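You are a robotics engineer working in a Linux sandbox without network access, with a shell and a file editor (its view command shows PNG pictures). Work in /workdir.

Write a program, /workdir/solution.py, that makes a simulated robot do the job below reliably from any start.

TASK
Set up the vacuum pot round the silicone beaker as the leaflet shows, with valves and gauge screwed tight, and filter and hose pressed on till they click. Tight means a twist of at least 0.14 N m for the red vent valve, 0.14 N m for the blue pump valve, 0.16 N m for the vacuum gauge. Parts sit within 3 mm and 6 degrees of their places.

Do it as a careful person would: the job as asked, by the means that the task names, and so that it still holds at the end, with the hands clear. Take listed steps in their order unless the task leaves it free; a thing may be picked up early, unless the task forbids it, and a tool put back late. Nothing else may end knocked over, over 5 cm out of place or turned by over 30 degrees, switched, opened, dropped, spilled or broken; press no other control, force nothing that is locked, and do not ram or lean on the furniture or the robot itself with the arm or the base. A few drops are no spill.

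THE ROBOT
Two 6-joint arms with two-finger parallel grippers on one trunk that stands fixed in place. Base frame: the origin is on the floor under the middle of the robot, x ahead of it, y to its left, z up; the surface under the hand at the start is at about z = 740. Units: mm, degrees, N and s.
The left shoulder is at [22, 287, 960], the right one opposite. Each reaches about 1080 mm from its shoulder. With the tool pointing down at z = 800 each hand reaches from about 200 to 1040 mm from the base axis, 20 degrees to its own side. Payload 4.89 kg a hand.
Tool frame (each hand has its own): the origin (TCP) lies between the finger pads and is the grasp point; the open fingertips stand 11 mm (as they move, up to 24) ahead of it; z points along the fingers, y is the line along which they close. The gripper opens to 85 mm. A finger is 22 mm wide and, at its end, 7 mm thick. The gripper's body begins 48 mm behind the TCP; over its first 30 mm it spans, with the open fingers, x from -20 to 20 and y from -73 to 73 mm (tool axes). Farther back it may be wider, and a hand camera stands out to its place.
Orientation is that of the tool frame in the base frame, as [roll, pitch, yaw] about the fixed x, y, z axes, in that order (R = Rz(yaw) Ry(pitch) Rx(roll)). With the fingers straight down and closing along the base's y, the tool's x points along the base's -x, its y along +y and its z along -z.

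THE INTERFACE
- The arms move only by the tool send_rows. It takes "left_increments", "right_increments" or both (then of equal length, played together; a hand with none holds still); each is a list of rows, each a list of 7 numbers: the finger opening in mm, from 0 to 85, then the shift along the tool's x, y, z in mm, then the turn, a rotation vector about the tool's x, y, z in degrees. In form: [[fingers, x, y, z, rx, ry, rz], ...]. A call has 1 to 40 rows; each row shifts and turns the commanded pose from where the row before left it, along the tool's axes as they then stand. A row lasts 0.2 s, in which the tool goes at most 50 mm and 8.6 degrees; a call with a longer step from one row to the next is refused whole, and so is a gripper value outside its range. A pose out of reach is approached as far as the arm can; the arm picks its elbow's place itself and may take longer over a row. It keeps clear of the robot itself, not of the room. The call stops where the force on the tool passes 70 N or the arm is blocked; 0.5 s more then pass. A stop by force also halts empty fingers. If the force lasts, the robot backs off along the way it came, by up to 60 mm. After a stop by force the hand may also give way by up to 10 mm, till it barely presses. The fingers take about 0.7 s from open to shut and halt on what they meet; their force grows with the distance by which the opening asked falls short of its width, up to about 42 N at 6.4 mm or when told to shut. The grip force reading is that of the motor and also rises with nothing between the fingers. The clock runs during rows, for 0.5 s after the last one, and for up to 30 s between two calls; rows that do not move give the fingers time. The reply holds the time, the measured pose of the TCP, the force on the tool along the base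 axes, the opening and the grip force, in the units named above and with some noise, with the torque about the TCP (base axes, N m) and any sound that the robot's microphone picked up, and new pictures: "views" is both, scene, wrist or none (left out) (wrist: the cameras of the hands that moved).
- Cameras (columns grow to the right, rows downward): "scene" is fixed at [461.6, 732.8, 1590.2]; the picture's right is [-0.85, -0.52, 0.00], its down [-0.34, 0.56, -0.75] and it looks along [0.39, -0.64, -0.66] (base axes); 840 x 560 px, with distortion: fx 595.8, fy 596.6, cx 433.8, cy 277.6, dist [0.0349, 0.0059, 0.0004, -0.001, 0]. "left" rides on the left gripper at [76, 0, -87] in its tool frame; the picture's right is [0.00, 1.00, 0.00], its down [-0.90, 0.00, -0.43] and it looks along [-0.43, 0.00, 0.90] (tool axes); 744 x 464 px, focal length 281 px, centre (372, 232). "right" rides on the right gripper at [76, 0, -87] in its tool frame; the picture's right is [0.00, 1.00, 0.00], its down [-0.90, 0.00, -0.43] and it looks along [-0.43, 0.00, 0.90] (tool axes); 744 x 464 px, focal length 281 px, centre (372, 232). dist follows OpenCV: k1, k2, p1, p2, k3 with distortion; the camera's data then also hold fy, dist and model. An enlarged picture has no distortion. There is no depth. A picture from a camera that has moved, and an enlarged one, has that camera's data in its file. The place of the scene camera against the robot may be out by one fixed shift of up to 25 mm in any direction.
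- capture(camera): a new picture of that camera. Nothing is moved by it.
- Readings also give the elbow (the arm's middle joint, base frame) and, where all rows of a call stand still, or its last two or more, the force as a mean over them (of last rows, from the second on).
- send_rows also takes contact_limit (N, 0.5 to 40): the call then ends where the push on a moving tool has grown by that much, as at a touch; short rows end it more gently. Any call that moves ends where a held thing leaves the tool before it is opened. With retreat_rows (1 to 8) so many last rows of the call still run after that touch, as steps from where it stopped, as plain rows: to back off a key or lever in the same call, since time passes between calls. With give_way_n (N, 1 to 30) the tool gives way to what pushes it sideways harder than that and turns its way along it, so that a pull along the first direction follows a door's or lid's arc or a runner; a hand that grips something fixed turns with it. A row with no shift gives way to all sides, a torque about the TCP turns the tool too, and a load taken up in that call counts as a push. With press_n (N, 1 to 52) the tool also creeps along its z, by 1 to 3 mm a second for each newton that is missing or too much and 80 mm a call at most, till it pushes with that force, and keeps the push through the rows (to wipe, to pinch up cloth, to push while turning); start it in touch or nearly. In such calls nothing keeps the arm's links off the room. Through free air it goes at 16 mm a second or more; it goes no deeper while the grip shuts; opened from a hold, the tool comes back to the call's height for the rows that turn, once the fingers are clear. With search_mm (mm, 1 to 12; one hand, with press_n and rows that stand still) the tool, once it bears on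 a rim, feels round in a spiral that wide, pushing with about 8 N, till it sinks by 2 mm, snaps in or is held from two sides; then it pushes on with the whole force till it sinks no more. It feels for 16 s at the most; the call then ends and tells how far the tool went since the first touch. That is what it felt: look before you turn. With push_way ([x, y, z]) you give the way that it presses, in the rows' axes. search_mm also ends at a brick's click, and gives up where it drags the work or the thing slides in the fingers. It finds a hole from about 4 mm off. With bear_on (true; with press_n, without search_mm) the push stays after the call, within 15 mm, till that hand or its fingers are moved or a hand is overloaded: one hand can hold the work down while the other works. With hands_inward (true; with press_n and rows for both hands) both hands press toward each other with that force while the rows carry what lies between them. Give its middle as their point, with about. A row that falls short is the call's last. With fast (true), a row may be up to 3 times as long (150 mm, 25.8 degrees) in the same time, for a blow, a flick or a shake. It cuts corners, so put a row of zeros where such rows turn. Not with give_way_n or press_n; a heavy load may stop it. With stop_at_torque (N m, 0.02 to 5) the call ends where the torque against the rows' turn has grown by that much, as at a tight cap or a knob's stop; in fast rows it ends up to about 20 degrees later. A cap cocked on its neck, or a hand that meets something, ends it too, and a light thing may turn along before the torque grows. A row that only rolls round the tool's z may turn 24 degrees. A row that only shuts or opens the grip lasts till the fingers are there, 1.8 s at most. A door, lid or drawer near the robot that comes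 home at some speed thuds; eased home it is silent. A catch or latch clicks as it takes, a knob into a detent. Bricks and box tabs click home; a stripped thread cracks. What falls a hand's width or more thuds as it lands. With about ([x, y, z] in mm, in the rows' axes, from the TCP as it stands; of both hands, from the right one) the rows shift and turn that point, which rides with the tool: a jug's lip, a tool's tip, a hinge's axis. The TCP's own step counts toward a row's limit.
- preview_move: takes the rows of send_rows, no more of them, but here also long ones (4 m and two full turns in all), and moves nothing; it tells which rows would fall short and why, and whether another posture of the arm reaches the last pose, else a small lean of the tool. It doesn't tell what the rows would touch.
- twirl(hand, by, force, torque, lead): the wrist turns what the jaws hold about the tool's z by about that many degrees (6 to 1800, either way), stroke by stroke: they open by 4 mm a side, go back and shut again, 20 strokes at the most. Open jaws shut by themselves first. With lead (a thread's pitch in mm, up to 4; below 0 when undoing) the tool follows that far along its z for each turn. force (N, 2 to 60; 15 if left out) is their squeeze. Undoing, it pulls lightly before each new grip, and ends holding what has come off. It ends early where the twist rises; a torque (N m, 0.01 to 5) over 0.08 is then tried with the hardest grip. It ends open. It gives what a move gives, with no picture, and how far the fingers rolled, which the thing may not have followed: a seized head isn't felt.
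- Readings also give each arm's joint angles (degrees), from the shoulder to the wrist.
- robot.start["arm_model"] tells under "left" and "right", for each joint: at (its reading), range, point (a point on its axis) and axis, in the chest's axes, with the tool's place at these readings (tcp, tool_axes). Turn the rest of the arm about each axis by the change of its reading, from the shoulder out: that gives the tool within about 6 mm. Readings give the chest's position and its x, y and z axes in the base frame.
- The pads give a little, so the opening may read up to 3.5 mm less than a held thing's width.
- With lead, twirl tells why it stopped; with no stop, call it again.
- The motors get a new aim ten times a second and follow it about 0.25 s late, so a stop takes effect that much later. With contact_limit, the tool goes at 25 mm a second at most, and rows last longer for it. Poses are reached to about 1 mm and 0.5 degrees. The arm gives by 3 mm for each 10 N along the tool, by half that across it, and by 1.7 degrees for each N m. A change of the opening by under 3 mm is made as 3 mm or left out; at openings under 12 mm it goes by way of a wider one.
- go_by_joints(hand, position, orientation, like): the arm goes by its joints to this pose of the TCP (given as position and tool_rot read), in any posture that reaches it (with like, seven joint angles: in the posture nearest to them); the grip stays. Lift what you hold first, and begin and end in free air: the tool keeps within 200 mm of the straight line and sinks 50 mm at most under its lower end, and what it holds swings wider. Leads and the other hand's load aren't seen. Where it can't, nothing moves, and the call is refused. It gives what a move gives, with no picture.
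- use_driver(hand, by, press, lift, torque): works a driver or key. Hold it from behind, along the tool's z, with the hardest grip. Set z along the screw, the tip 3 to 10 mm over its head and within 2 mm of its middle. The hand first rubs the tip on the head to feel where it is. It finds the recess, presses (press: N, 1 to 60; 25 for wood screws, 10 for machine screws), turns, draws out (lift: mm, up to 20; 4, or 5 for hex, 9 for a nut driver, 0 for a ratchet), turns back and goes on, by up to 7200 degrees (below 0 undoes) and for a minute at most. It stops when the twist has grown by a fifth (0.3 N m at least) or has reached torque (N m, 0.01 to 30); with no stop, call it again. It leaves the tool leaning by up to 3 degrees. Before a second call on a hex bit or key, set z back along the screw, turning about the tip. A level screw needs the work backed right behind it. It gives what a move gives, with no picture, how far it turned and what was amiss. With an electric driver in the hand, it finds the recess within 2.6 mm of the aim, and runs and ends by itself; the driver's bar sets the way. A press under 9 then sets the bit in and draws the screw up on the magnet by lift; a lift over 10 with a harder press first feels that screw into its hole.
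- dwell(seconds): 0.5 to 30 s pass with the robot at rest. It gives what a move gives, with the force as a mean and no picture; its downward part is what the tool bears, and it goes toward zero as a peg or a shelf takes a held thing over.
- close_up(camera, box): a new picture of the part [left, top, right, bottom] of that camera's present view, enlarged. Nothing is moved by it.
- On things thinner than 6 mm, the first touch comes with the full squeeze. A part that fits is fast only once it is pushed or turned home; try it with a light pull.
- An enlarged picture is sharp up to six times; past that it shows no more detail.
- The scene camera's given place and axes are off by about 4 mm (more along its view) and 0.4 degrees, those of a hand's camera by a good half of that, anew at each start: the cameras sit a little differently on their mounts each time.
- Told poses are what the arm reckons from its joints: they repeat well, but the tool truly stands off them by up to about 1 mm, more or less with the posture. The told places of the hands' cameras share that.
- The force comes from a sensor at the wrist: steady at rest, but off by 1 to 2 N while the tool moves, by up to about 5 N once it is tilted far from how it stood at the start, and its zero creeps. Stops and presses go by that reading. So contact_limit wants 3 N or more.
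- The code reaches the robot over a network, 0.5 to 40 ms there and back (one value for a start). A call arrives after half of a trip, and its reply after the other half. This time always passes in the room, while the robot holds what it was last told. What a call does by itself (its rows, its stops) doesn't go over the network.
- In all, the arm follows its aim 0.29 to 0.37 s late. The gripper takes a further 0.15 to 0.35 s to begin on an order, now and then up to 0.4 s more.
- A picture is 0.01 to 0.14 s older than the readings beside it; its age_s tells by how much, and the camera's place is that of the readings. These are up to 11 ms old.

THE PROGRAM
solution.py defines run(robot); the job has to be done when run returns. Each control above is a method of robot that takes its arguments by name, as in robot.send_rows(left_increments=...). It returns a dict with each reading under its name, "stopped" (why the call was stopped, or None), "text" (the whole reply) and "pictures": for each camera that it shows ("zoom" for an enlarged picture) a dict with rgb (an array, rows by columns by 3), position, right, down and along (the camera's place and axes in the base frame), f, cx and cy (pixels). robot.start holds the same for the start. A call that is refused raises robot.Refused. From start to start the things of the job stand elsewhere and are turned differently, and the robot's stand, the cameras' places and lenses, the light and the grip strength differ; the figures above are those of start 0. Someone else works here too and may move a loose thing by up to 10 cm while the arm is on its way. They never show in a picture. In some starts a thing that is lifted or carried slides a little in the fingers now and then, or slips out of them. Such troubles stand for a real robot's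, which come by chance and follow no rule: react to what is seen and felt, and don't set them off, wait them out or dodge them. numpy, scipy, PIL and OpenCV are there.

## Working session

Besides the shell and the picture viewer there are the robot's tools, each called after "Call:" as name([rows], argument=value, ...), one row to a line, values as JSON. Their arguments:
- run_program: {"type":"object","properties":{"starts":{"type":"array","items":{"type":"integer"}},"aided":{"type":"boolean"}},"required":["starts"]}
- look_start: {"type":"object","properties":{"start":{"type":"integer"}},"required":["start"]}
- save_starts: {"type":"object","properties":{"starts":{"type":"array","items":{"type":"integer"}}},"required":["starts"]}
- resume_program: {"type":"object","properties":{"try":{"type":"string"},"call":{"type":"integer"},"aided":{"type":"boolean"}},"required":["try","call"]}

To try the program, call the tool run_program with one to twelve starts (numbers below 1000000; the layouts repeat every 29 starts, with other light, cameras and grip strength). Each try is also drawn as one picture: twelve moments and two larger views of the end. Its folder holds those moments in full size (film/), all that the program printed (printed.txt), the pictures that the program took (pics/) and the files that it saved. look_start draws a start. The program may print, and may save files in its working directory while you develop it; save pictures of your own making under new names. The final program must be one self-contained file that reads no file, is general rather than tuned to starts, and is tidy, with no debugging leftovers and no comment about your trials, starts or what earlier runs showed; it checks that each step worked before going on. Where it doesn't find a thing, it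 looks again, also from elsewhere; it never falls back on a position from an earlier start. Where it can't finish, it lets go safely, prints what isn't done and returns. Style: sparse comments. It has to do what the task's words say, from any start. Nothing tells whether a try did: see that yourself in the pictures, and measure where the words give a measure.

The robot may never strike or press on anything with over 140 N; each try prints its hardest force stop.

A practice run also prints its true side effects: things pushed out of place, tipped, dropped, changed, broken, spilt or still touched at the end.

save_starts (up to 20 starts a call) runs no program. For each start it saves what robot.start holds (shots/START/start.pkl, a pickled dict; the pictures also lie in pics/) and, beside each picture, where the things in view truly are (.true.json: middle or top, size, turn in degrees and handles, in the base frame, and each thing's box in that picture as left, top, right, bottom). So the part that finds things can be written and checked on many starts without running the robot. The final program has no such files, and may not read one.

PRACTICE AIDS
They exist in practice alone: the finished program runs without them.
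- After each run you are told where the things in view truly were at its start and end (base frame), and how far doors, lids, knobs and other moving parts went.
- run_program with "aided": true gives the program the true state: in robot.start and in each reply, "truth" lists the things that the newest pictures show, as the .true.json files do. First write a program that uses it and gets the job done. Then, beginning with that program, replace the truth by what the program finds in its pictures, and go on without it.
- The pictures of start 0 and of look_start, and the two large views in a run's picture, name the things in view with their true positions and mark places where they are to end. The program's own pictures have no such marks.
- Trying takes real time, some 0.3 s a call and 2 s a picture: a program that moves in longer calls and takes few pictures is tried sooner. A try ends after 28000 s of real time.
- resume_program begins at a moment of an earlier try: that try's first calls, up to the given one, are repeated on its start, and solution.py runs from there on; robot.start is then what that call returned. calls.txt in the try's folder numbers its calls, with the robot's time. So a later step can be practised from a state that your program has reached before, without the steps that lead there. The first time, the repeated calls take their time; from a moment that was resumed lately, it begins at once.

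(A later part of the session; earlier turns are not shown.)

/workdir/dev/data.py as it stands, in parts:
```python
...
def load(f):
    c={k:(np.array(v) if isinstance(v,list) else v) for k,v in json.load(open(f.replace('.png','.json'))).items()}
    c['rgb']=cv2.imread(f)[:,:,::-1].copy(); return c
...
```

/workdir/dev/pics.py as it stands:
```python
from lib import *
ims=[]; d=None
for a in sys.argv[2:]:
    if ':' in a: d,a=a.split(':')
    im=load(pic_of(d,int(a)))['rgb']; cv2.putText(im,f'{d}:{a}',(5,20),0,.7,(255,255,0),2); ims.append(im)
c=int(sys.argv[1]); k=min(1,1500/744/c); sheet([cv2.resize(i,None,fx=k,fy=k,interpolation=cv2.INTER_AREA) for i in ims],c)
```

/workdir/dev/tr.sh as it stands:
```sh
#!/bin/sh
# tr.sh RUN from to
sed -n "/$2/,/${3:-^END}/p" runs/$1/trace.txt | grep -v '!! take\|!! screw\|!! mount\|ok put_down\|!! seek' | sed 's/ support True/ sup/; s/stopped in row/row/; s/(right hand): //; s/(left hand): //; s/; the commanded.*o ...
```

View /workdir/v/a.png

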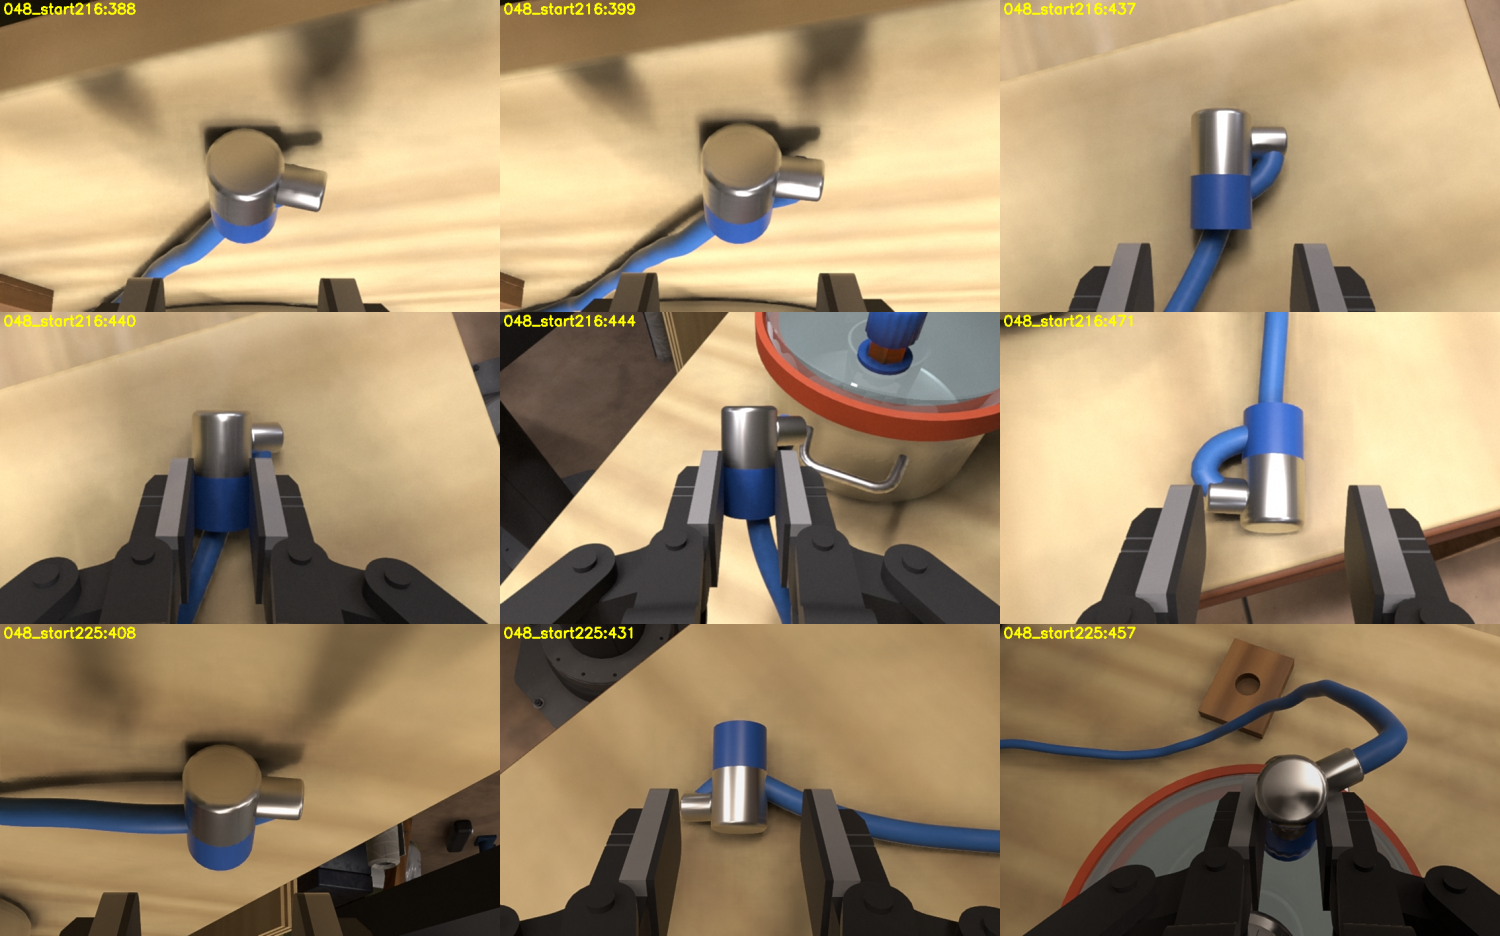

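```bash
cd /workdir; export OMP_NUM_THREADS=1; sed -n '/^42[0-2] \|^43[2-6] \|^45[89] \|^46[0-9] /p' runs/048_start225/rows.txt | cut -c1-190; rm -f v/a.png; python dev/pics.py 3 048_start225:446 449 453 471 048_start224:420 429 434 048_start215:$(python -c "
import pickle
print(*[m['call'] for m in pickle.load(open('/workdir/runs/048_start215/views.pkl','rb'))][-2:])"); for s in 215 229; do echo "== $s"; dev/tr.sh 048_start$s "DONE filter" zzzz | cut -c1-170 | head -48; done
```

```text
420 r 17 g32 [ 0.   0.8 51.2 -0.3 -0.3 -0. ] | [ 604.1 -186.4  906.2] [-179.5   45.3  -67.5] F [-2.1 -2.1  2.5] T [0.24, -0.2, -0.21] w 31.5 0.1
421 r 1 g0 [0. 0. 0. 0. 0. 0.] | [ 604.3 -185.5  907. ] [-179.6   45.3  -67.6] F [-0.7 -0.3  4.3] T [0.23, -0.25, -0.2] w 24.9 32.3
422 r 1 g32 [0. 0. 0. 0. 0. 0.] | [ 604.5 -185.6  907.5] [-179.3   45.4  -67.4] F [-2.2 -0.6  0.6] T [0.24, -0.18, -0.2] w 31.5 0.0
432 r 17 g32 [ 0.4 -1.3 50.1 -0.4  0.2  0.6] | [ 601.4 -172.9  905.5] [179.5 -45.3 136.1] F [-1.5  0.2 -0.5] T [0.05, -0.07, -0.06] w 31.9 0.0
433 r 1 g0 [0. 0. 0. 0. 0. 0.] | [ 601.  -172.4  906. ] [179.5 -45.3 136.2] F [-2.4  0.9  0.3] T [0.07, -0.1, -0.07] w 18.8 33.1
435 r 4 g0 [ 21.2   0.  -21.2   0.    0.    0. ] | [ 601.  -172.4  935.1] [179.6 -45.3 136.1] F [-1.3  0.2 -2.1] T [0.05, -0.05, -0.08] w 18.8 32.8
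436 r 34 g0 [  12.8  211.6 -234.3   -1.7  -89.2  -64.1] | [ 637.8 -172.6  936.5] [-179.9  -44.2  136.6] F [-1.8  0.3 -1.1] T [0.02, -0.11, -0.08] w 0.0 25.6
458 r 4 g0 [-0.3 -7.   0.4  0.1 -0.2  0. ] | [ 717.5  -21.8 1086.8] [177.8 -43.4 -70.2] F [ 1.6  0.4 -0.3] T [0.09, 0.14, -0.1] w 18.8 32.8
459 r 25 g0 [-20.1  -0.8  20.9   0.    0.    0. ] | [ 717.5  -21.4 1075.3] [177.7 -43.4 -70.1] F [0.9 1.6 0.7] T [0.06, 0.23, -0.18] w 18.8 33.1
460 r 5 g0 [ 1.5  6.9 -3.5  0.   0.   0. ] | [ 711.3  -23.3 1080. ] [177.8 -43.4 -70.2] F [2.4 0.9 0.3] T [0.08, 0.25, -0.2] w 18.8 33.2
461 r 17 g0 [-13.8  -0.5  14.4   0.    0.    0. ] | [ 711.6  -22.6 1070.9] [177.7 -43.4 -70.1] F [1.1 2.2 0.9] T [0.09, 0.2, -0.15] w 18.8 32.9
462 r 1 g0 [ 0.4 -0.4  0.3  0.   0.   0. ] | [ 711.8  -22.8 1071.3] [177.8 -43.5 -70.2] F [1.7 1.3 1. ] T [0.12, 0.21, -0.15] w 18.8 32.9
463 r 9 g0 [-6.1 -0.2  6.3  0.   0.   0. ] | [ 711.1  -22.2 1069.1] [177.7 -43.3 -70.1] F [ 0.5  3.7 -1.1] T [0.1, 0.21, -0.16] w 18.8 33.2
464 r 1 g0 [-0.4  0.4 -0.4  0.   0.   0. ] | [ 711.2  -22.2 1069.2] [177.7 -43.3 -70.1] F [ 0.4  3.9 -1.6] T [0.07, 0.2, -0.17] w 18.8 32.9
465 r 16 g0 [-11.   -0.4  11.4   0.    0.    0. ] | [ 711.1  -22.1 1061.5] [178.4 -43.7 -70.6] F [-1.   2.9 14.7] T [0.01, 0.03, -0.12] w 18.8 32.9
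466 r 1 g32 [0. 0. 0. 0. 0. 0.] | [ 711.1  -22.1 1061.6] [178.7 -43.6 -70.8] F [1.3 0.7 1.1] T [0.05, 0.18, -0.11] w 32.5 0.0
467 r 5 g32 [  0.   0. -50.   0.   0.   0.] | [ 701.6   10.5 1090. ] [178.  -43.6 -70.3] F [1.5 1.4 0.6] T [-0.07, 0.19, -0.17] w 32.5 0.1
468 r 2 g32 [0. 0. 0. 0. 0. 0.] | [ 701.6   10.3 1090.2] [178.  -43.6 -70.4] F [1.3 1.  0.7] T [-0.03, 0.16, -0.14] w 32.5 0.0
469 r 21 g0 [-13.8 329.6  88.1 -23.8 -44.5 102.3] | [ 714.9  -35.9 1133.9] [-179.8   -0.2  180. ] F [-0.2  0.6 -0.4] T [-0.07, -0.03, 0.02] w 0.0 24.6
== 215
[491 979] DONE filter cpu 99
[491 979] HANDOVER at [ 713.1 -78.9 1024.3] barb 17 taker lean 75 tw 133 lo 1.2 seat barb 1
[491 979] PLAN coupler right 8.8 w 18.7 32 pick lean 30 tw -172 lo place lean 48 tw -72 lo yaw 17
[510 996] locate 0.46 0.50 0.21 0.21 0.25 0.38 0.40 0.41 0.28 0.27 0.28 0.24 0.26 0.26 0.25 0.28 0.32 0.38 0.28 0.28 0.20 0.21 0.25 0.28 0.27 0.26 0.26 0.27 0.36 0.18 0.2
[514 1009] > right ['row 4 the held thing left the tool] F [ 0.2 -0.4 -0.8] w 0.0
[514 1009] !! put_on the coupler has left the fingers
[518 1015] ok seek None
[521 1017] ok review None
[521 1017] PLAN coupler SHUNT [ 748.1 -143.1 886.8] right 21.4 w 18.7 32 pick lean 30 tw -177 lo place lean 30 tw -132 lo yaw -42
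[540 1051] locate 0.47 0.48 0.26 0.27 0.32 0.28 0.26 0.28 0.39 0.41 0.34 0.22 0.27 0.27 0.25 0.22 0.24 0.17 0.21 0.24 0.30 0.33 0.26 0.22 0.29 0.42 0.20 0.23 0.23 0.25 0.
[544 1066] took 0.64 shown 0.66 [-0. 0. -0.] 0.1 w 18.9 coupler [968.2 -77.4 886.2] yaw 4 tilt 89.0 TRUE [967, -82] 906.0 y-85 t90 F [ 0.2 0. -1.1]
[547 1072] held 0.65 [-0.3 0.1 -0.2] 0.1 coupler [ 761.6 -129.1 917.2] yaw 47 tilt 89.1 TRUE [765, -133] 904.0 y-42 t90
 [ -59.6 -169.3 -154.2]
[554 1084] !! put_on the coupler now lies where it is easier to take
[558 1090] ok review None
[558 1090] HANDOVER at [ 713.1 -78.9 1094.3] barb 1 taker lean 79 tw 120 lo 1.4 seat barb 1
[558 1090] PLAN coupler right 10.9 w 18.7 25.7 pick lean 31 tw -167 lo place lean 49 tw -72 lo yaw 1
[561 1101] locate 0.63 0.61 by [-1.7 0.2 2.8] coupler [842.2 -96. 889.5] yaw -4 tilt 89.2 TRUE [843, -101] 876.0 y107 t85
[565 1108] took 0.46 shown 0.46 [ 0. -0. 0.] 0.1 w 17.7 coupler [840.9 -96.7 889.5] yaw -8 tilt 89.2 TRUE [844, -101] 906.0 y86 t89 F [ 0.7 0.2 -0.9]
[566 1110] > right ['row 6 the held thing left the tool] F [ 0.2 -0.3 0.1] w 0.0
[566 1110] !! hand_over the right arm stopped: row 6 the held thing left the tool; the commanded pose is now the measured one
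[566 1110] !! put_on the right arm stopped: row 6 the held thing left the tool; the commanded pose is now the measured one
[570 1114] ok seek None
[573 1117] ok review None
[573 1117] HANDOVER at [ 781. -172.9 1024.3] barb 77 taker lean 83 tw 144 lo 1.7 seat barb 121
[573 1117] PLAN coupler right 9.9 w 18.7 32 pick lean 0 tw 148 hi place lean 0 tw -12 hi yaw 77
[576 1131] locate 0.67 0.67 by [-2. 0.1 -0.3] coupler [ 833.4 -144.7 886.1] yaw -33 tilt 89.0 TRUE [833, -148] 874.0 y64 t87
[580 1138] took 0.69 shown 0.69 [ 0. 0. -0.] 0.0 w 18.9 coupler [ 833. -145.6 886.1] yaw -33 tilt 88.9 TRUE [832, -148] 904.0 y64 t88 F [ 0.4 0.4 -0.7]
[583 1147] held 0.62 [ 0.4 -0.4 0. ] 0.1 coupler [ 763.4 -168.8 1024.4] yaw 167 tilt 89.2 TRUE [763, -164] 1013.0 y-94 t88
[592 1166] held 0.44 [ 0.1 -0.3 0.1] 0.0 coupler [ 763.8 -168.6 1024. ] yaw 167 tilt 89.3 TRUE [765, -163] 1013.0 y-97 t89
[592 1166] ok hand_over None
[597 1176] held 0.57 [ 0.7 -0.7 0.5] 0.1 coupler [ 809.5 26.4 1112.4] yaw 122 tilt 0.2 TRUE [807, 32] 1112.0 y31 t1
[597 1176] sup 0.78 0.79 by [ 1. -0.4 0. ] seat [ 810.6 26.1 1041.6] blue valve [ 810.6 26.1 1001.9] yaw -0 TRUE [810, 26] 1002.0 y176 t0
[601 1182] held 0.60 [ 0. -1.3 0. ] 0.1 coupler [ 809.8 26.5 1065.3] yaw 122 tilt 0.2 TRUE [807, 32] 1065.0 y31 t1
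[601 1182] sup 0.65 0.64 by [-0.2 0.1 -0.2] seat [ 810.5 26.1 1041.4] blue valve [ 810.5 26.1 1001.7] yaw -0 TRUE [810, 26] 1002.0 y176 t0
 [-6.1 -3.2 14.2] [-0.3 -1.1 10.2]
[609 1198] pushed False [-0.1 -2.5 0.1] F [ 0.5 -0.9 17.2]
[612 1203] STROKE coupler left 1 lean 12 tw 128 hi
[615 1206] sup 0.75 0.43 by [-0.5 0.1 -0.8] seat [ 810. 26.3 1040.6] blue valve [ 810. 26.3 1000.9] yaw -1 TRUE [810, 26] 1002.0 y176 t0
[617 1213] > left ['heard: snap'] F [ 1.4 3.1 28.5] w 0.0
[618 1215] ok press None
[618 1215] DONE coupler cpu 163
[620 1221] END cpu 163
== 229
[385 805] DONE filter cpu 93
[385 805] PLAN coupler right 3.9 w 18.7 25.7 pick lean 31 tw -119 lo place lean 60 tw -101 hi yaw -4
[390 819] locate 0.68 0.68 by [-1.1 2.7 0.4] coupler [965. -49.1 887.1] yaw -136 tilt 90.3 TRUE [961, -48] 878.0 y-46 t90
[394 826] took 0.68 shown 0.69 [-0. 0.1 -0. ] 0.1 w 18.9 coupler [965.5 -48.8 887.2] yaw -135 tilt 90.6 TRUE [961, -48] 907.0 y-58 t90 F [ 1.7 0.7 -2.1]
[395 829] > right ['row 7 the held thing left the tool] F [ 0.5 0.3 -1.8] w 0.0
[395 829] !! put_on the right arm stopped: row 7 the held thing left the tool; the commanded pose is now the measured one
[399 834] ok seek None
[402 837] ok review None
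[402 837] PLAN coupler right 6.6 w 18.7 25.7 pick lean 46 tw -135 lo place lean 45 tw -135 hi yaw -34
[405 860] locate 0.63 0.63 by [-0.2 1.5 1.4] coupler [941.2 -88.5 887.8] yaw -142 tilt 90.0 TRUE [938, -87] 878.0 y-50 t90
[409 867] > right ['row 4 the held thing left the tool] F [ 0.6 -0.2 -1.1] w 0.0
[409 867] !! put_on the coupler has left the fingers
[413 874] ok seek None
[416 876] ok review None
[416 876] PLAN coupler SHUNT [ 776.2 -145.5 886.7] right 17.0 w 18.7 32 pick lean 45 tw -143 hi place lean 45 tw -143 hi yaw 126
[419 906] locate 0.66 0.66 by [0.3 0.1 0.7] coupler [940. -85.7 887.2] yaw -141 tilt 89.8 TRUE [936, -83] 878.0 y-49 t90
[423 913] took 0.62 shown 0.62 [-0. -0. -0.] 0.0 w 18.9 coupler [939.8 -85.7 887.2] yaw -139 tilt 89.8 TRUE [936, -83] 908.0 y-52 t90 F [ 1.1 -1.1 -1.5]
[424 915] > right ['row 8 the held thing left the tool] F [ 1.4 0. -0.4] w 0.0
[424 915] !! put_down the right arm stopped: row 8 the held thing left the tool; the commanded pose is now the measured one
[424 915] !! put_on the right arm stopped: row 8 the held thing left the tool; the commanded pose is now the measured one
[428 918] ok seek None
[431 921] ok review None
[431 921] PLAN coupler right 2.6 w 18.7 32 pick lean 45 tw -136 lo place lean 45 tw -124 hi yaw -34
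[434 930] locate 0.66 0.66 by [0.6 1.7 0.9] coupler [ 951.6 -142.3 887.5] yaw -135 tilt 90.1 TRUE [947, -141] 878.0 y-41 t90
[438 937] took 0.63 shown 0.63 [-0.1 0. -0.1] 0.0 w 18.9 coupler [ 951.1 -141.2 887.5] yaw -134 tilt 89.9 TRUE [947, -140] 907.0 y-18 t90 F [ 1.5 -0.9 -1.1]
[442 950] held 0.52 [ 0.1 -0.6 0.1] 0.3 coupler [ 776.2 -32.1 1112.6] yaw -34 tilt 0.1 TRUE [780, -35] 1114.0 y-122 t0
[442 950] sup 0.70 0.49 by [-2.4 0.5 0.2] seat [ 774.7 -30.9 1043.4] blue valve [ 774.7 -30.9 1003.7] yaw 1 TRUE [775, -31] 1002.0 y-67 t0
[446 955] held 0.55 [ 0.1 -0.7 0.1] 0.3 coupler [ 774.3 -31.5 1066.3] yaw -33 tilt 0.1 TRUE [778, -35] 1068.0 y-122 t0
[446 955] sup 0.62 0.47 by [ 0.1 0.2 -0.4] seat [ 774.8 -30.6 1043. ] blue valve [ 774.8 -30.6 1003.3] yaw 1 TRUE [775, -31] 1002.0 y-67 t0
 [-5.6 4.6 11. ] [0.6 0.2 6.8]
[454 972] pushed False [ 1. 0.6 -2.6] F [ 0.6 -3.1 13.8]
[457 976] STROKE coupler right 1 lean 12 tw -96 hi
[460 980] sup 0.68 0.34 by [ 0. 0.2 -0.7] seat [ 774.9 -30.4 1042.3] blue valve [ 774.9 -30.4 1002.6] yaw 1 TRUE [775, -31] 1002.0 y-67 t0
[462 988] > right ['heard: snap'] F [ 0. -3.4 25.7] w 0.0
[463 990] ok press None
[463 990] DONE coupler cpu 148
[465 994] END cpu 148
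```

View /workdir/v/a.png

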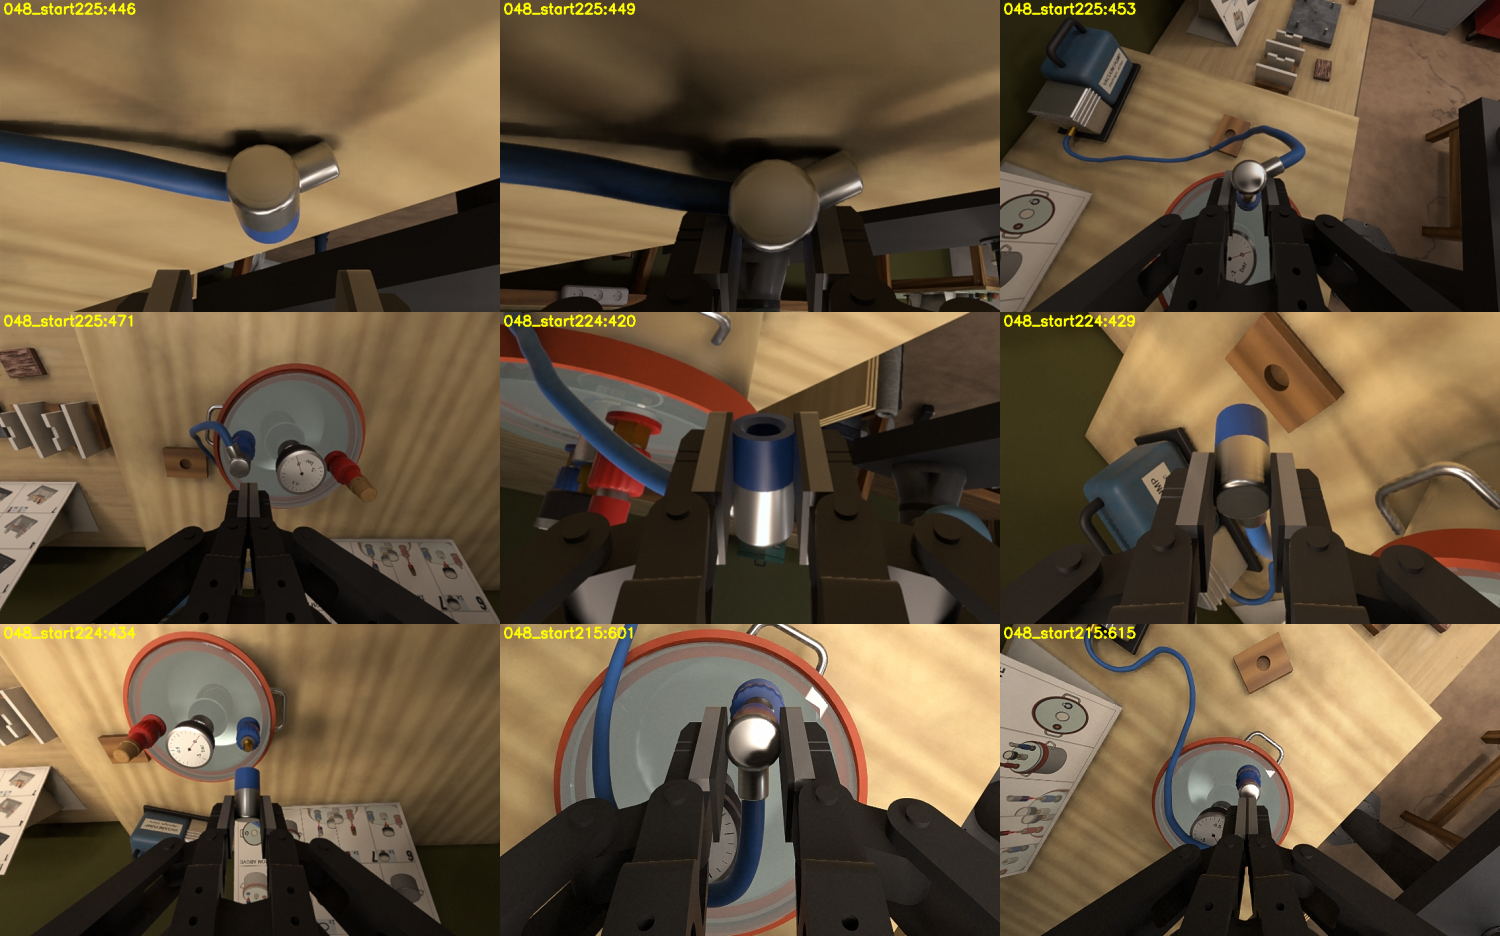

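```bash
cd /workdir; export OMP_NUM_THREADS=1; python - <<'E'
import pickle
for s in (229,215): print(s,[m['call'] for m in pickle.load(open('/workdir/runs/048_start%d/views.pkl'%s,'rb')) if m['call']>384])
E
sed -n '/^39[1-5] \|^40[6-9] \|^42[0-4] \|^43[5-9] /p' runs/048_start229/rows.txt | cut -c1-190; rm -f v/a.png; python dev/pics.py 3 048_start229:390 393 398 408 422 437 048_start215:513 564 573
```

```text
229 [390, 393, 398, 399, 402, 405, 408, 412, 413, 416, 419, 422, 427, 428, 431, 434, 437, 442, 446, 460]
215 [387, 397, 400, 449, 452, 456, 468, 471, 476, 480, 496, 497, 498, 499, 500, 501, 502, 503, 504, 505, 506, 507, 508, 509, 510, 513, 517, 518, 521, 524, 525, 526, 527, 528, 529, 530, 531, 532, 533, 534, 535, 536, 537, 538, 539, 540, 543, 547, 557, 558, 561, 564, 569, 570, 573, 576, 579, 583, 592, 597, 601, 615]
391 r 17 g26 [-1.2  2.1 50.6 -0.  -0.  -0.4] | [967.4 -52.9 908.8] [ 168.3   29.4 -141.5] F [ 0.5 -0.9 -1.2] T [0.19, 0.01, 0.06] w 25.5 0.1
392 r 1 g0 [0. 0. 0. 0. 0. 0.] | [967.3 -52.9 908.9] [ 168.9   29.3 -141.3] F [ 0.3 -0.3 -1.4] T [0.14, -0.02, 0.03] w 18.9 42.9
394 r 4 g0 [-14.8   5.2 -25.6   0.    0.    0. ] | [967.5 -53.1 938.7] [ 168.9   29.3 -141.2] F [ 1.7  0.7 -2.1] T [0.01, 0.14, 0.06] w 18.9 42.7
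395 r 40 g0 [ 282.3 -218.8 -132.1  -24.5   75.3  130.9] | [ 925.  -126.8  938.6] [ 170.4   13.  -165.8] F [ 0.5  0.3 -1.8] T [0.0, 0.05, 0.02] w 0.0 34.4
406 r 17 g26 [-2.1 -1.7 49.2 -1.   0.4 -1.6] | [940.4 -94.1 908. ] [ 166.1   44.1 -152.6] F [-0.3 -0.1 -1.3] T [0.08, -0.13, -0.02] w 25.5 0.1
407 r 1 g0 [0. 0. 0. 0. 0. 0.] | [940.4 -94.2 908.1] [ 166.1   44.1 -152.6] F [-0.1 -0.1 -1. ] T [0.06, -0.14, -0.04] w 18.9 42.4
409 r 4 g0 [-20.9   5.2 -20.9   0.    0.    0. ] | [940.4 -94.  938.1] [ 166.1   44.1 -152.6] F [ 0.6 -0.2 -1.1] T [0.08, -0.03, 0.03] w 0.0 35.0
420 r 17 g32 [ 0.4  1.4 50.   1.7 -0.2 -1.3] | [937.8 -87.5 905. ] [-179.8  -44.9   38.4] F [ 0.6  0.  -0.8] T [0.0, -0.01, 0.01] w 32.0 0.1
421 r 1 g0 [0. 0. 0. 0. 0. 0.] | [937.8 -87.5 905. ] [-179.7  -44.9   38.4] F [ 0.6  0.2 -0.3] T [-0.02, 0.03, 0.02] w 18.9 42.5
423 r 4 g0 [ 21.2   0.  -21.2   0.    0.    0. ] | [937.2 -87.7 934.9] [-179.8  -44.9   38.4] F [ 1.1 -1.1 -1.5] T [0.17, 0.04, 0.15] w 18.9 42.9
424 r 18 g0 [-133.5  -50.7 -129.6   -1.6   -0.1    4.4] | [ 911.8 -158.3  937. ] [-179.9  -45.1   37.9] F [ 1.4  0.  -0.4] T [-0.01, 0.11, 0.09] w 0.0 33.5
435 r 17 g32 [-0.2 -0.6 50.6 -0.9 -0.1 -1. ] | [ 949.  -144.5  905.3] [-180.    44.9 -134.9] F [ 0.3 -0.9 -1.3] T [0.16, -0.08, 0.07] w 31.5 0.1
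436 r 1 g0 [0. 0. 0. 0. 0. 0.] | [ 948.9 -144.6  905.2] [-179.8   45.2 -134.8] F [ 1.  -0.2 -0.8] T [0.11, -0.09, 0.01] w 18.9 42.3
438 r 4 g0 [-21.2   0.  -21.2   0.    0.    0. ] | [ 949.1 -144.3  935. ] [-179.8   45.2 -134.7] F [ 1.5 -0.9 -1.1] T [0.12, 0.11, 0.13] w 18.9 42.9
439 r 40 g0 [ 126.4 -107.2 -207.     1.7   91.9  150.6] | [ 881.4 -236.2 1134.2] [-178.3  -44.9   56.6] F [ 1.   0.3 -1.5] T [0.09, 0.05, 0.12] w 19.1 42.7
```

View /workdir/v/a.png

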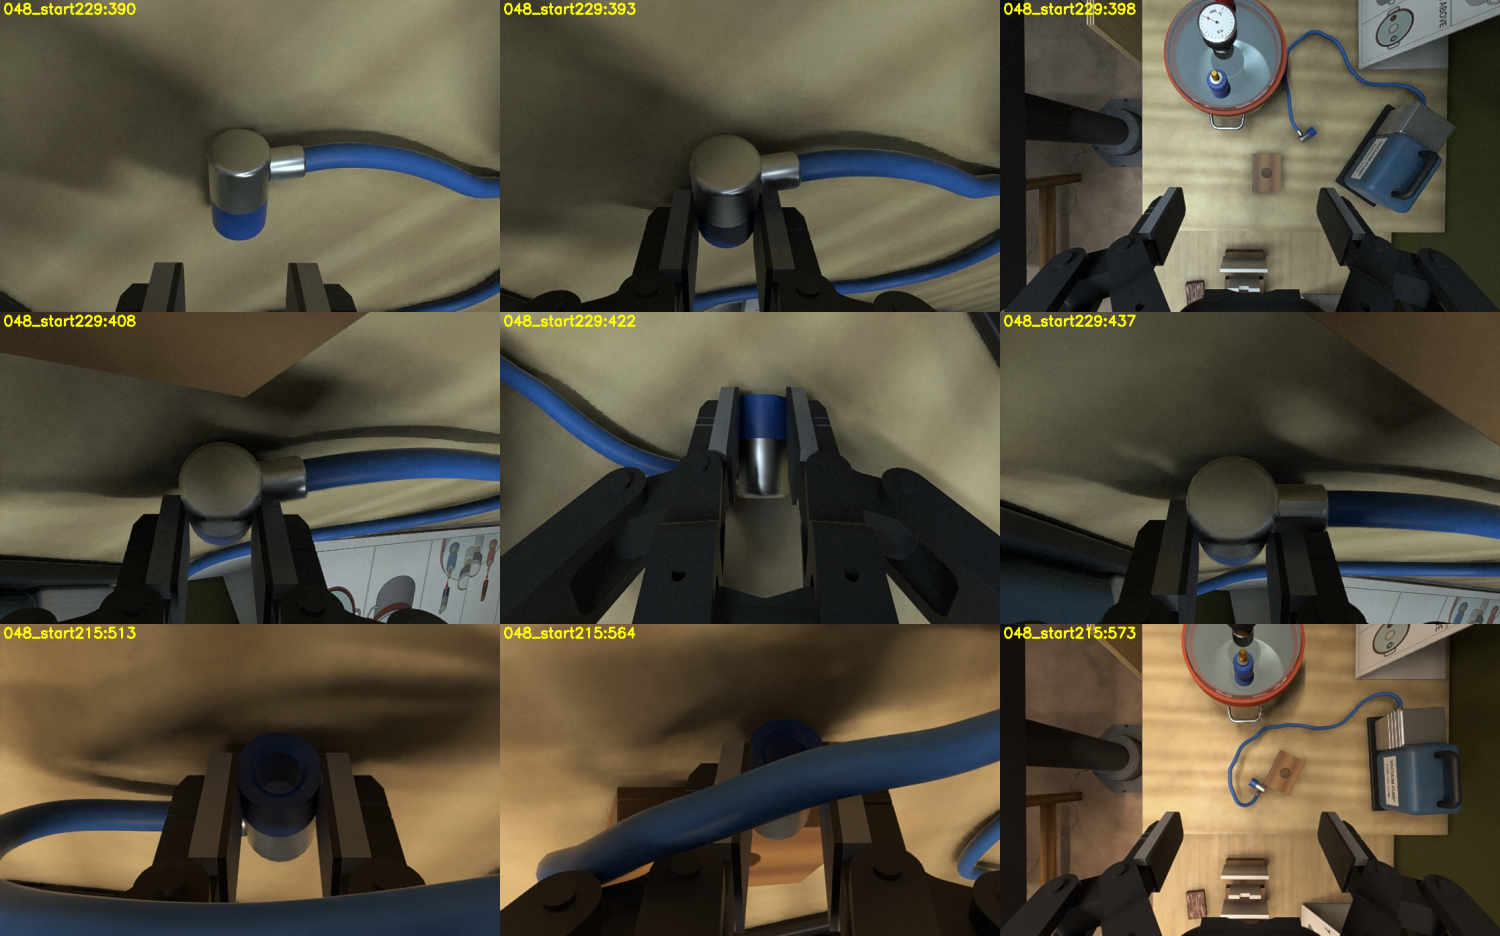

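```bash
cd /workdir; cat src/d_vision.py; sed -n 1,135p src/e_search.py
```

```text
# ---------------------------------------------------------------- pictures

CAMERA_PLACE = np.array([76.0, 0, -87])
PAD_HALF, PAD_CORNER, PAD_THICK, PAD_LENGTH = 10.45, 3.5, 7.25, 37.5


def ramp(value, low, high):
    return np.clip((value - low) / (high - low), 0, 1)


def chroma(rgb):
    log = np.log(rgb + 4)
    return log[..., [0, 2]] - log[..., [1]]


def wood_chroma(rgb):
    """The commonest of the picture's warmer colours."""
    colours = chroma(rgb[::8, ::8]).reshape(-1, 2)
    alike = np.linalg.norm((colours[:, None] - colours) / [0.04, 0.07], axis=2) < 1
    counts = alike.sum(1) * (colours[:, 1] < np.quantile(colours[:, 1], 0.6))
    return np.median(colours[alike[counts.argmax()]], 0)


def painted(paint, rgb, tint):
    """From 0 to 1, how well colours match a paint; tint is the table's chroma in this camera."""
    u, v = np.moveaxis(chroma(rgb) - tint, -1, 0)
    if paint == "red":
        return ramp(u + 0.25 * v, 0.25, 0.5)
    if paint == "redder":
        return u / 0.08
    if paint == "blue":
        return ramp(v - u, 0.6, 1.0)
    if paint == "brass":
        return ramp(-v, 0.25, 0.6) * ramp(u, -0.25, -0.1)
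    if paint == "bronze":
        return ramp(u - v, 0.12, 0.3) * ramp(-u, -0.5, -0.35)
    if paint == "brown":
        return ramp(u, 0.06, 0.1)
    if paint == "pale":
        return ramp(v - u, 0.35, 0.6)
    return ramp(-np.hypot(u / 0.11, v / 0.2), -1.2, -0.8)


def frustum_blocks(solid, eye, points):
    """Which lines of sight from eye to points pass through the solid (all in its part's frame)."""
    span = length(solid.b - solid.a)
    axis, start, way = (solid.b - solid.a) / span, eye - solid.a, points - eye
    s0, ds = start @ axis, way @ axis + 1e-9
    ends = np.sort([(0.2 - s0) / ds, (span - 0.2 - s0) / ds], 0).clip(0, 1)
    off, drift = start - s0 * axis, way - np.outer(ds, axis)
    nearest = (-(drift @ off) / ((drift ** 2).sum(1) + 1e-9)).clip(*ends)
    t = np.array([ends[0], ends[1], nearest])
    radius = np.linalg.norm(off + t[..., None] * drift, axis=-1)
    outer = solid.ra + (solid.rb - solid.ra) * (s0 + t * ds) / span
    bore = solid.bore + outer - solid.rb if solid.bore else -1
    return (ends[1] > ends[0]) & (radius < outer - 0.4).any(0) & (radius > bore + 0.4).any(0)


class View:
    """A hand camera's picture, with the hand as it stood."""

    def __init__(self, picture, tool, opening, mount_error, tint):
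        self.rgb = np.asarray(picture["rgb"], np.float32)
        self.tool, self.opening, self.tint, self.blurred = tool, opening, tint, {}
        correction = tool @ mount_error @ np.linalg.inv(tool)
        self.eye = apply(correction, np.asarray(picture["position"], float))
        self.axes = np.array([picture["right"], picture["down"], picture["along"]]) @ correction[:3, :3].T
        self.focal, self.centre = picture["f"], np.array([picture["cx"], picture["cy"]]) - 0.5
        self.size = np.array(self.rgb.shape[1::-1])

    def depth(self, points):
        return np.maximum((points - self.eye) @ self.axes[2], 1.0)

    def project(self, points):
        return self.centre + self.focal * ((points - self.eye) @ self.axes[:2].T) / self.depth(points)[..., None]

    def colours(self, pixels, blur=0.5):
        level = round(np.log(blur) / np.log(1.4))
        if level not in self.blurred:
            self.blurred[level] = cv2.GaussianBlur(self.rgb, (0, 0), 1.4 ** level)
        u, v = np.moveaxis(np.float32(pixels).clip(-10, 1e4), -1, 0)
        return cv2.remap(self.blurred[level], u, v, cv2.INTER_LINEAR, borderMode=cv2.BORDER_REPLICATE)

    def hand_mask(self):
        mask = np.zeros(self.rgb.shape[:2], np.uint8)
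        for box, side in product(corners(hand_boxes(self.opening)[:5] + [[-1] * 3, [1] * 3]), (1, -1)):
            pixels = self.project(apply(self.tool, box * [1, side, 1])).clip(-2e4, 2e4)
            cv2.fillConvexPoly(mask, cv2.convexHull(np.int32(pixels)), 1)
        return mask

    def sees(self, points, things=(), hand=True):
        """Which points lie in the picture, hidden neither by the hand nor by the (solids, pose) things."""
        pixels = self.project(points)
        seen = (pixels > 2).all(1) & (pixels < self.size - 3).all(1)
        if hand:
            to_tool = np.linalg.inv(self.tool)
            eye = apply(to_tool, self.eye)
            way = apply(to_tool, points) - eye + 1e-9
            for (low, high), side in product(hand_boxes(self.opening)[:5], (1, -1)):
                t = np.sort([(corner * [1, side, 1] - eye) / way for corner in (low - 0.7, high + 0.7)], 0)
                seen &= t[0].max(1).clip(0) > t[1].min(1).clip(None, 1)
        for solids, T in things:
            inverse = np.linalg.inv(T)
            eye, local = apply(inverse, self.eye), apply(inverse, points)
            for solid in solids:
                if solid.opaque:
                    seen &= ~frustum_blocks(solid, eye, local)
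        return seen


def hull_edge(view, points, spacing):
    """Points along the outline of a convex body, and their outward normals in the picture."""
    pixels = view.project(points)
    order = cv2.convexHull(np.float32(pixels), returnPoints=False)[:, 0]
    order = np.r_[order, order[0]]
    sides = np.diff(pixels[order], axis=0)
    run = np.r_[0, np.cumsum(np.linalg.norm(sides, axis=1))]
    count = int(np.clip(run[-1] * view.depth(points).mean() / view.focal / spacing, 12, 160))
    at = (np.arange(count) + 0.5) * run[-1] / count
    k = np.searchsorted(run, at) - 1
    t = ((at - run[k]) / (run[k + 1] - run[k]))[:, None]
    return points[order[k]] * (1 - t) + points[order[k + 1]] * t, unit(sides[k])[:, ::-1] * [1, -1]


def outline(view, solids, T, others=(), hand=True):
    """The visible edges of a part: points, outward normals and the paint within."""
    edges = []
    for solid in solids:
        spacing = 1.0 + solid.rb / 40
        edges.append((*hull_edge(view, apply(T, solid.hull_points()), spacing), solid.paint))
        if solid.bore and solid.rim:
            for radius in (solid.bore, solid.rb):
                edges.append((*hull_edge(view, apply(T, solid.circle(solid.b, radius, 128)), spacing), ""))
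    points, normals = (np.vstack([edge[k] for edge in edges]) for k in (0, 1))
    paints = np.concatenate([[edge[2]] * len(edge[0]) for edge in edges])
    seen = view.sees(points, [(solids, T), *others], hand)
    return points[seen], normals[seen], paints[seen]


def edge_strengths(view, points, normals, paints, step):
    """How much each point looks like its edge, at 41 offsets of step mm along its normal."""
    scale = step * view.focal / view.depth(points)
    offsets = np.arange(-22, 23)[:, None] * (scale[:, None] * normals)[:, None]
    strip = view.colours(view.project(points)[:, None] + offsets, max(0.5, 0.5 * np.median(scale)))
    inner, outer = (strip[:, :-4] + strip[:, 1:-3]) / 2, (strip[:, 3:-1] + strip[:, 4:]) / 2
    contrast = np.linalg.norm(inner - outer, axis=2) / (np.linalg.norm(inner + outer, axis=2) / 2 + 30)
    strength = contrast / (contrast + 0.15)
    for paint in set(paints) - {""}:
        rows = paints == paint
        change = painted(paint, strip[rows, :-4], view.tint) - painted(paint, strip[rows, 4:], view.tint)
        strength[rows] *= 0.2 + 1.3 * change.clip(0, 1)
    return strength


@dataclass
class Fit:
    pose: np.ndarray
    score: float = 0.0


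def best(fits):
    return max(fits, key=lambda fit: fit.score, default=Fit(np.eye(4)))


def fit_edges(views, edges_of, T, pivot, spread, frame=np.eye(3)):
    """Moves a part onto the pictures' edges; spread: its freedom along and about the frame's axes."""
    spread = np.asarray(spread, float)
    total, rng = np.zeros(6), np.random.default_rng(0)
    pixel = min(float(view.depth(pivot)) / view.focal for view in views)

    def moved():
        return shifted(about(pivot, frame @ (total * spread)[3:]) @ T, frame @ (total * spread)[:3])

    for stage in range(5):
        centre, slopes, edges = pivot + frame @ (total * spread)[:3], [], []
        for view in views:
            points, normals, paints = edges_of(view, moved())
            if len(points):
                moves = [0 * points + axis for axis in frame.T] + [np.radians(np.cross(axis, points - centre)) for axis in frame.T]
                across = [((view.project(points + 0.1 * move) - view.project(points)) * normals).sum(1) for move in moves]
                slopes.append(10 * np.transpose(across) * spread * view.depth(points)[:, None] / view.focal)
                edges.append((view, points, normals, paints))
        if sum(map(len, slopes)) < 25:
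            return Fit(T)
        slope, finest = np.vstack(slopes), max(0.1, 0.4 * pixel)
        widest = max(finest, 0.11 * abs(slope).max())
        step = (widest, np.sqrt(widest * finest), finest, finest, max(0.3, 0.6 * pixel))[stage]
        strength = np.vstack([edge_strengths(*edge, step) for edge in edges])
        if stage == 4:
            return Fit(moved(), float(strength[:, 19:22].max(1).mean()) * min(1, len(strength) / 80))
        total += search_shift(strength, slope / step, total, rng) if stage < 2 else refine_shift(strength, slope / step, total, step)


def search_shift(strength, slope, total, rng):
    rows, change = np.arange(len(slope)), np.zeros(6)
    width = np.minimum(1.0, (10 if total.any() else 20) / (abs(slope).max(0) + 1e-9))
    for _ in range(6):
        trials = change + width * rng.standard_normal((400, 6))
        at = (trials @ slope.T + 20).clip(0, 39.999)
        low = at.astype(int)
        quality = (strength[rows, low] * (1 + low - at) + strength[rows, low + 1] * (at - low)).mean(1)
        elite = trials[np.argsort(0.01 * ((trials + total) ** 2).sum(1) - quality)[:12]]
        change, width = elite[0], 0.5 * width + 0.25 * elite.std(0)
    return change


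def refine_shift(strength, slope, total, step):
    rows, change = np.arange(len(slope)), np.zeros(6)
    for window in (4.0, 3.0, 2.0, 2.0):
        pull = np.exp(-0.5 * ((np.arange(41) - 20 - (slope @ change)[:, None]) / window) ** 2)
        peak = (strength * pull)[:, 1:-1].argmax(1) + 1
        for _ in range(2):
            peak = (peak + strength[rows[:, None], peak[:, None] + [-1, 0, 1]].argmax(1) - 1).clip(1, 39)
        before, top, after = (strength[rows, peak + k] for k in (-1, 0, 1))
        found = peak - 20 + ((after - before) / (4 * top - 2 * before - 2 * after).clip(1e-6)).clip(-1, 1)
        weight = (top * step / 0.6) ** 2 / (1 + ((found - slope @ change) / window) ** 2) ** 2
        change = np.linalg.solve((slope.T * weight) @ slope + np.eye(6), (slope.T * weight) @ found - total)
    return change


def fit_solids(views, solids, T, spread, frame=np.eye(3), others=(), pivot=None):
    pivot = apply(T, np.mean([solid.b for solid in solids], 0)) if pivot is None else pivot
    return fit_edges(views, lambda view, at: outline(view, solids, at, others), T, pivot, spread, frame)


def pad_edges(view, T):
    """The outline of both finger pads."""
    gap, tip = view.opening / 2, fingertip(view.opening)
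    arc = PAD_CORNER * heading(np.linspace(0, 90, 8))[:, :2] + [PAD_HALF - PAD_CORNER, tip - PAD_CORNER]
    profile = np.vstack([arc, [[PAD_HALF, tip - PAD_LENGTH]]])
    edges = []
    for side in (1, -1):
        pad = np.array([[mirror * x, side * y, z] for x, z in profile for mirror in (1, -1) for y in (gap, gap + PAD_THICK)])
        points, normals = hull_edge(view, apply(T, pad), 0.5)
        x, _, z = apply(np.linalg.inv(T), points).T
        free = (z > tip - PAD_LENGTH + 0.1) | (x < 0.1 - PAD_HALF)
        edges.append((points[free], normals[free]))
    points, normals = (np.vstack([edge[k] for edge in edges]) for k in (0, 1))
    return points, normals, np.full(len(points), "")


class Camera:
    def __init__(self, arm):
        self.arm, self.mount_error, self.tint, self.calibrated = arm, np.eye(4), None, False
        self.first = arm.robot.start["pictures"][arm.name], arm.pose

    def look(self, points=None):
        """A new picture, enlarged on these points."""
        first = View(*self.first, 0, self.mount_error, None)
        corner, size = np.zeros(2), first.size
        if points is not None:
            pixels = first.project(apply(first.tool @ np.linalg.inv(self.arm.pose), points)).clip(0, size)
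            size = size * np.clip(((np.ptp(pixels, axis=0) + 16) / size).max(), 1 / 6, 1)
            corner = ((pixels.min(0) + pixels.max(0) - size) / 2).clip(0, first.size - size)
        reply = self.arm.robot.close_up(camera=self.arm.name, box=[int(v) for v in (*corner, *(corner + size))])
        return View(reply["pictures"]["zoom"], self.arm.pose, self.arm.width, self.mount_error, self.tint)

    def calibrate(self):
        """Takes the table's tint and the camera's place on the hand; the open hand has to look down on the table."""
        self.tint = wood_chroma(self.look().rgb[20:300, 210:530])
        pads = corners(hand_boxes(self.arm.width)[0] + [[-3] * 3, [3] * 3])
        view = self.look(apply(self.arm.pose, np.vstack([pads, pads * [1, -1, 1]])))
        fit = best(fit_edges([view], pad_edges, shifted(view.tool, start), view.eye + start, [5, 5, 5, 0.3, 0.3, 0.3])
                   for start in 2.5 * np.array(list(product((-1, 1), repeat=3))))
        if fit.score > 0.45:
            self.mount_error, self.calibrated = np.linalg.inv(fit.pose) @ view.tool, True


# ---------------------------------------------------------------- finding things

CELL = 2.0
GRID = np.stack(np.meshgrid(np.arange(430, 1170, CELL), np.arange(-400, 620, CELL), 0.0, indexing="ij"), -1)[:, :, 0]
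CLEAR, SURE, LIKELY = 0.55, 0.45, 0.33
MARKS = {"gasket": "red", "red valve": "red", "blue valve": "blue", "filter": "red", "coupler": "blue"}


def disc(radius):
    return cv2.getStructuringElement(cv2.MORPH_ELLIPSE, (2 * round(radius / CELL) + 1,) * 2)


def distances_from(point):
    return np.linalg.norm(GRID[..., :2] - point[:2], axis=2)


def points_of(cells, height):
    return GRID[::2, ::2][cells[::2, ::2]] + height * Z


def mean_within(values, radius):
    return cv2.filter2D(np.float32(values), -1, np.float32(disc(radius) / disc(radius).sum()))


def from_above(view, height, mask=None):
    """The picture laid on the level plane at that height, and where the mask leaves it free."""
    pixels = np.float32(view.project(GRID + height * Z)).clip(-10, 1e4)
    free = cv2.remap(1 - (view.hand_mask() if mask is None else mask), pixels[..., 0], pixels[..., 1], cv2.INTER_NEAREST)
    scale = CELL * view.focal / max(view.eye[2] - height, 50)
    return view.colours(pixels, max(0.5, 0.4 * scale)), cv2.erode(free, disc(4)) > 0


def top_view(view, height, things):
    """Where the level at that height shows, past hand and things, and where it is bare wood."""
    mask = view.hand_mask()
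    for solids, T in things:
        for solid in solids:
            cv2.fillConvexPoly(mask, cv2.convexHull(np.int32(view.project(apply(T, solid.hull_points())).clip(-2e4, 2e4))), 1)
    rgb, seen = from_above(view, height, mask)
    wood, light = seen & (painted("wood", rgb, view.tint) > 0.5), rgb.sum(2)
    wood &= mean_within(np.where(wood, painted("brown", rgb, view.tint), seen), 6) < 0.5
    return seen, wood & (light > 0.2 * np.median(light[wood]) if wood.any() else False)


def edge_field(rgb, seen):
    """Edges as complex numbers of size up to 1, at twice the angle of their normal from the first axis."""
    log = np.log(rgb + 15)
    doubled = ((cv2.Sobel(log, -1, 0, 1) + 1j * cv2.Sobel(log, -1, 1, 0)) ** 2).sum(2)
    return doubled * seen / (abs(doubled) + 0.25)


def ring_map(view, radius, height):
    """How well a level circle round each cell follows the picture's edges."""
    rgb, seen = from_above(view, height)
    doubled = edge_field(rgb, seen)
    steps = np.arange(-round(radius / CELL) - 4, round(radius / CELL) + 5)
    offset = steps[:, None] + 1j * steps
    band = np.exp(-0.5 * (abs(offset) - radius / CELL) ** 2)
    band /= band.sum()
    kernel = band * np.exp(2j * np.angle(offset))

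    def spread(values, weights):
        return cv2.filter2D(np.float32(values), -1, np.float32(weights), borderType=cv2.BORDER_CONSTANT)

    return (spread(doubled.real, kernel.real) + spread(doubled.imag, kernel.imag)) / spread(seen, band).clip(0.7)


def paint_map(view, paint, height):
    rgb, seen = from_above(view, height)
    return painted(paint, rgb, view.tint) * seen


def peaks(values, height, least, count, apart=20):
    values, found = values.copy(), []
    while len(found) < count and values.max() > least:
        point = GRID[np.unravel_index(values.argmax(), values.shape)]
        values[distances_from(point) < apart] = 0
        found.append(point + height * Z)
    return found


def patches(view, paint, radius, height, allowed):
    paint = paint_map(view, paint, height)
    return peaks((mean_within(paint, 0.85 * radius) - mean_within(paint, 2.2 * radius)) * allowed, height, 0.35, 14)


def guesses_of(view, name, level, allowed):
    """Groups of poses, one for each place where the part may rest on that level."""
    if name in LYING:
        yield from lying_guesses(view, name, level, allowed)
    yield from standing_guesses(view, name, level, allowed)


def lying_guesses(view, name, level, allowed):
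    body = next(solid for solid in SHAPES[name] if solid.paint == MARKS[name])
    for point in patches(view, body.paint, body.rb, level + radius_of(name), allowed):
        yield [laid(name, turn(towards * Z) @ turn(90 * Y) @ turn(roll * Z), point - radius_of(name) * Z, (body.a + body.b)[2] / 2)
               for towards in range(0, 360, 15) for roll in ((90, -90) if name == "coupler" else (0,))]


def standing_guesses(view, name, level, allowed):
    widest = max(SHAPES[name], key=lambda solid: solid.rb)
    values = ring_map(view, (widest.rb + (widest.bore or widest.rb)) / 2, level + widest.b[2]) * allowed
    if name in MARKS:
        values *= cv2.dilate(mean_within(paint_map(view, MARKS[name], level + widest.b[2]), 4), disc(min(widest.rb + 16, 100)))
    if name == "beaker":
        values *= ramp(mean_within(paint_map(view, "pale", level + widest.b[2]), 22), 0.15, 0.5)
    yaws = {"pot": range(0, 180, 4), "lid": range(0, 360, 4), "coupler": range(0, 360, 20)}.get(name, [0])
    for point in peaks(values, level + widest.b[2], 0.25 if name in LYING else 0.4, 4):
        yield [upright(point - widest.b[2] * Z, yaw) for yaw in yaws]


def new_edges(view, things):
    """The picture's edge field as two channels, without the hand's edges and those of the things."""
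    mask = view.hand_mask()
    for solids, T in things:
        for u, v in view.project(outline(view, solids, T)[0]):
            cv2.circle(mask, (round(u), round(v)), 1, 1, -1)
    field = edge_field(cv2.GaussianBlur(view.rgb, (0, 0), 0.6), 1 - mask)
    return cv2.GaussianBlur(np.float32(np.dstack([field.real, field.imag])), (0, 0), 1.2)


def shares(view, points):
    """Weights by which edges that crowd together in the picture count once."""
    places = view.project(points) * view.depth(points)[:, None] / view.focal
    return 1 / np.exp(-((places[:, None] - places) ** 2).sum(2) / 18).sum(1)


def edge_match(view, field, solids, T, shifts):
    """How well the outline follows the edge field, for each shift from T."""
    points, normals, _ = outline(view, solids, T, hand=False)
    if not len(points):
        return np.zeros(len(shifts))
```

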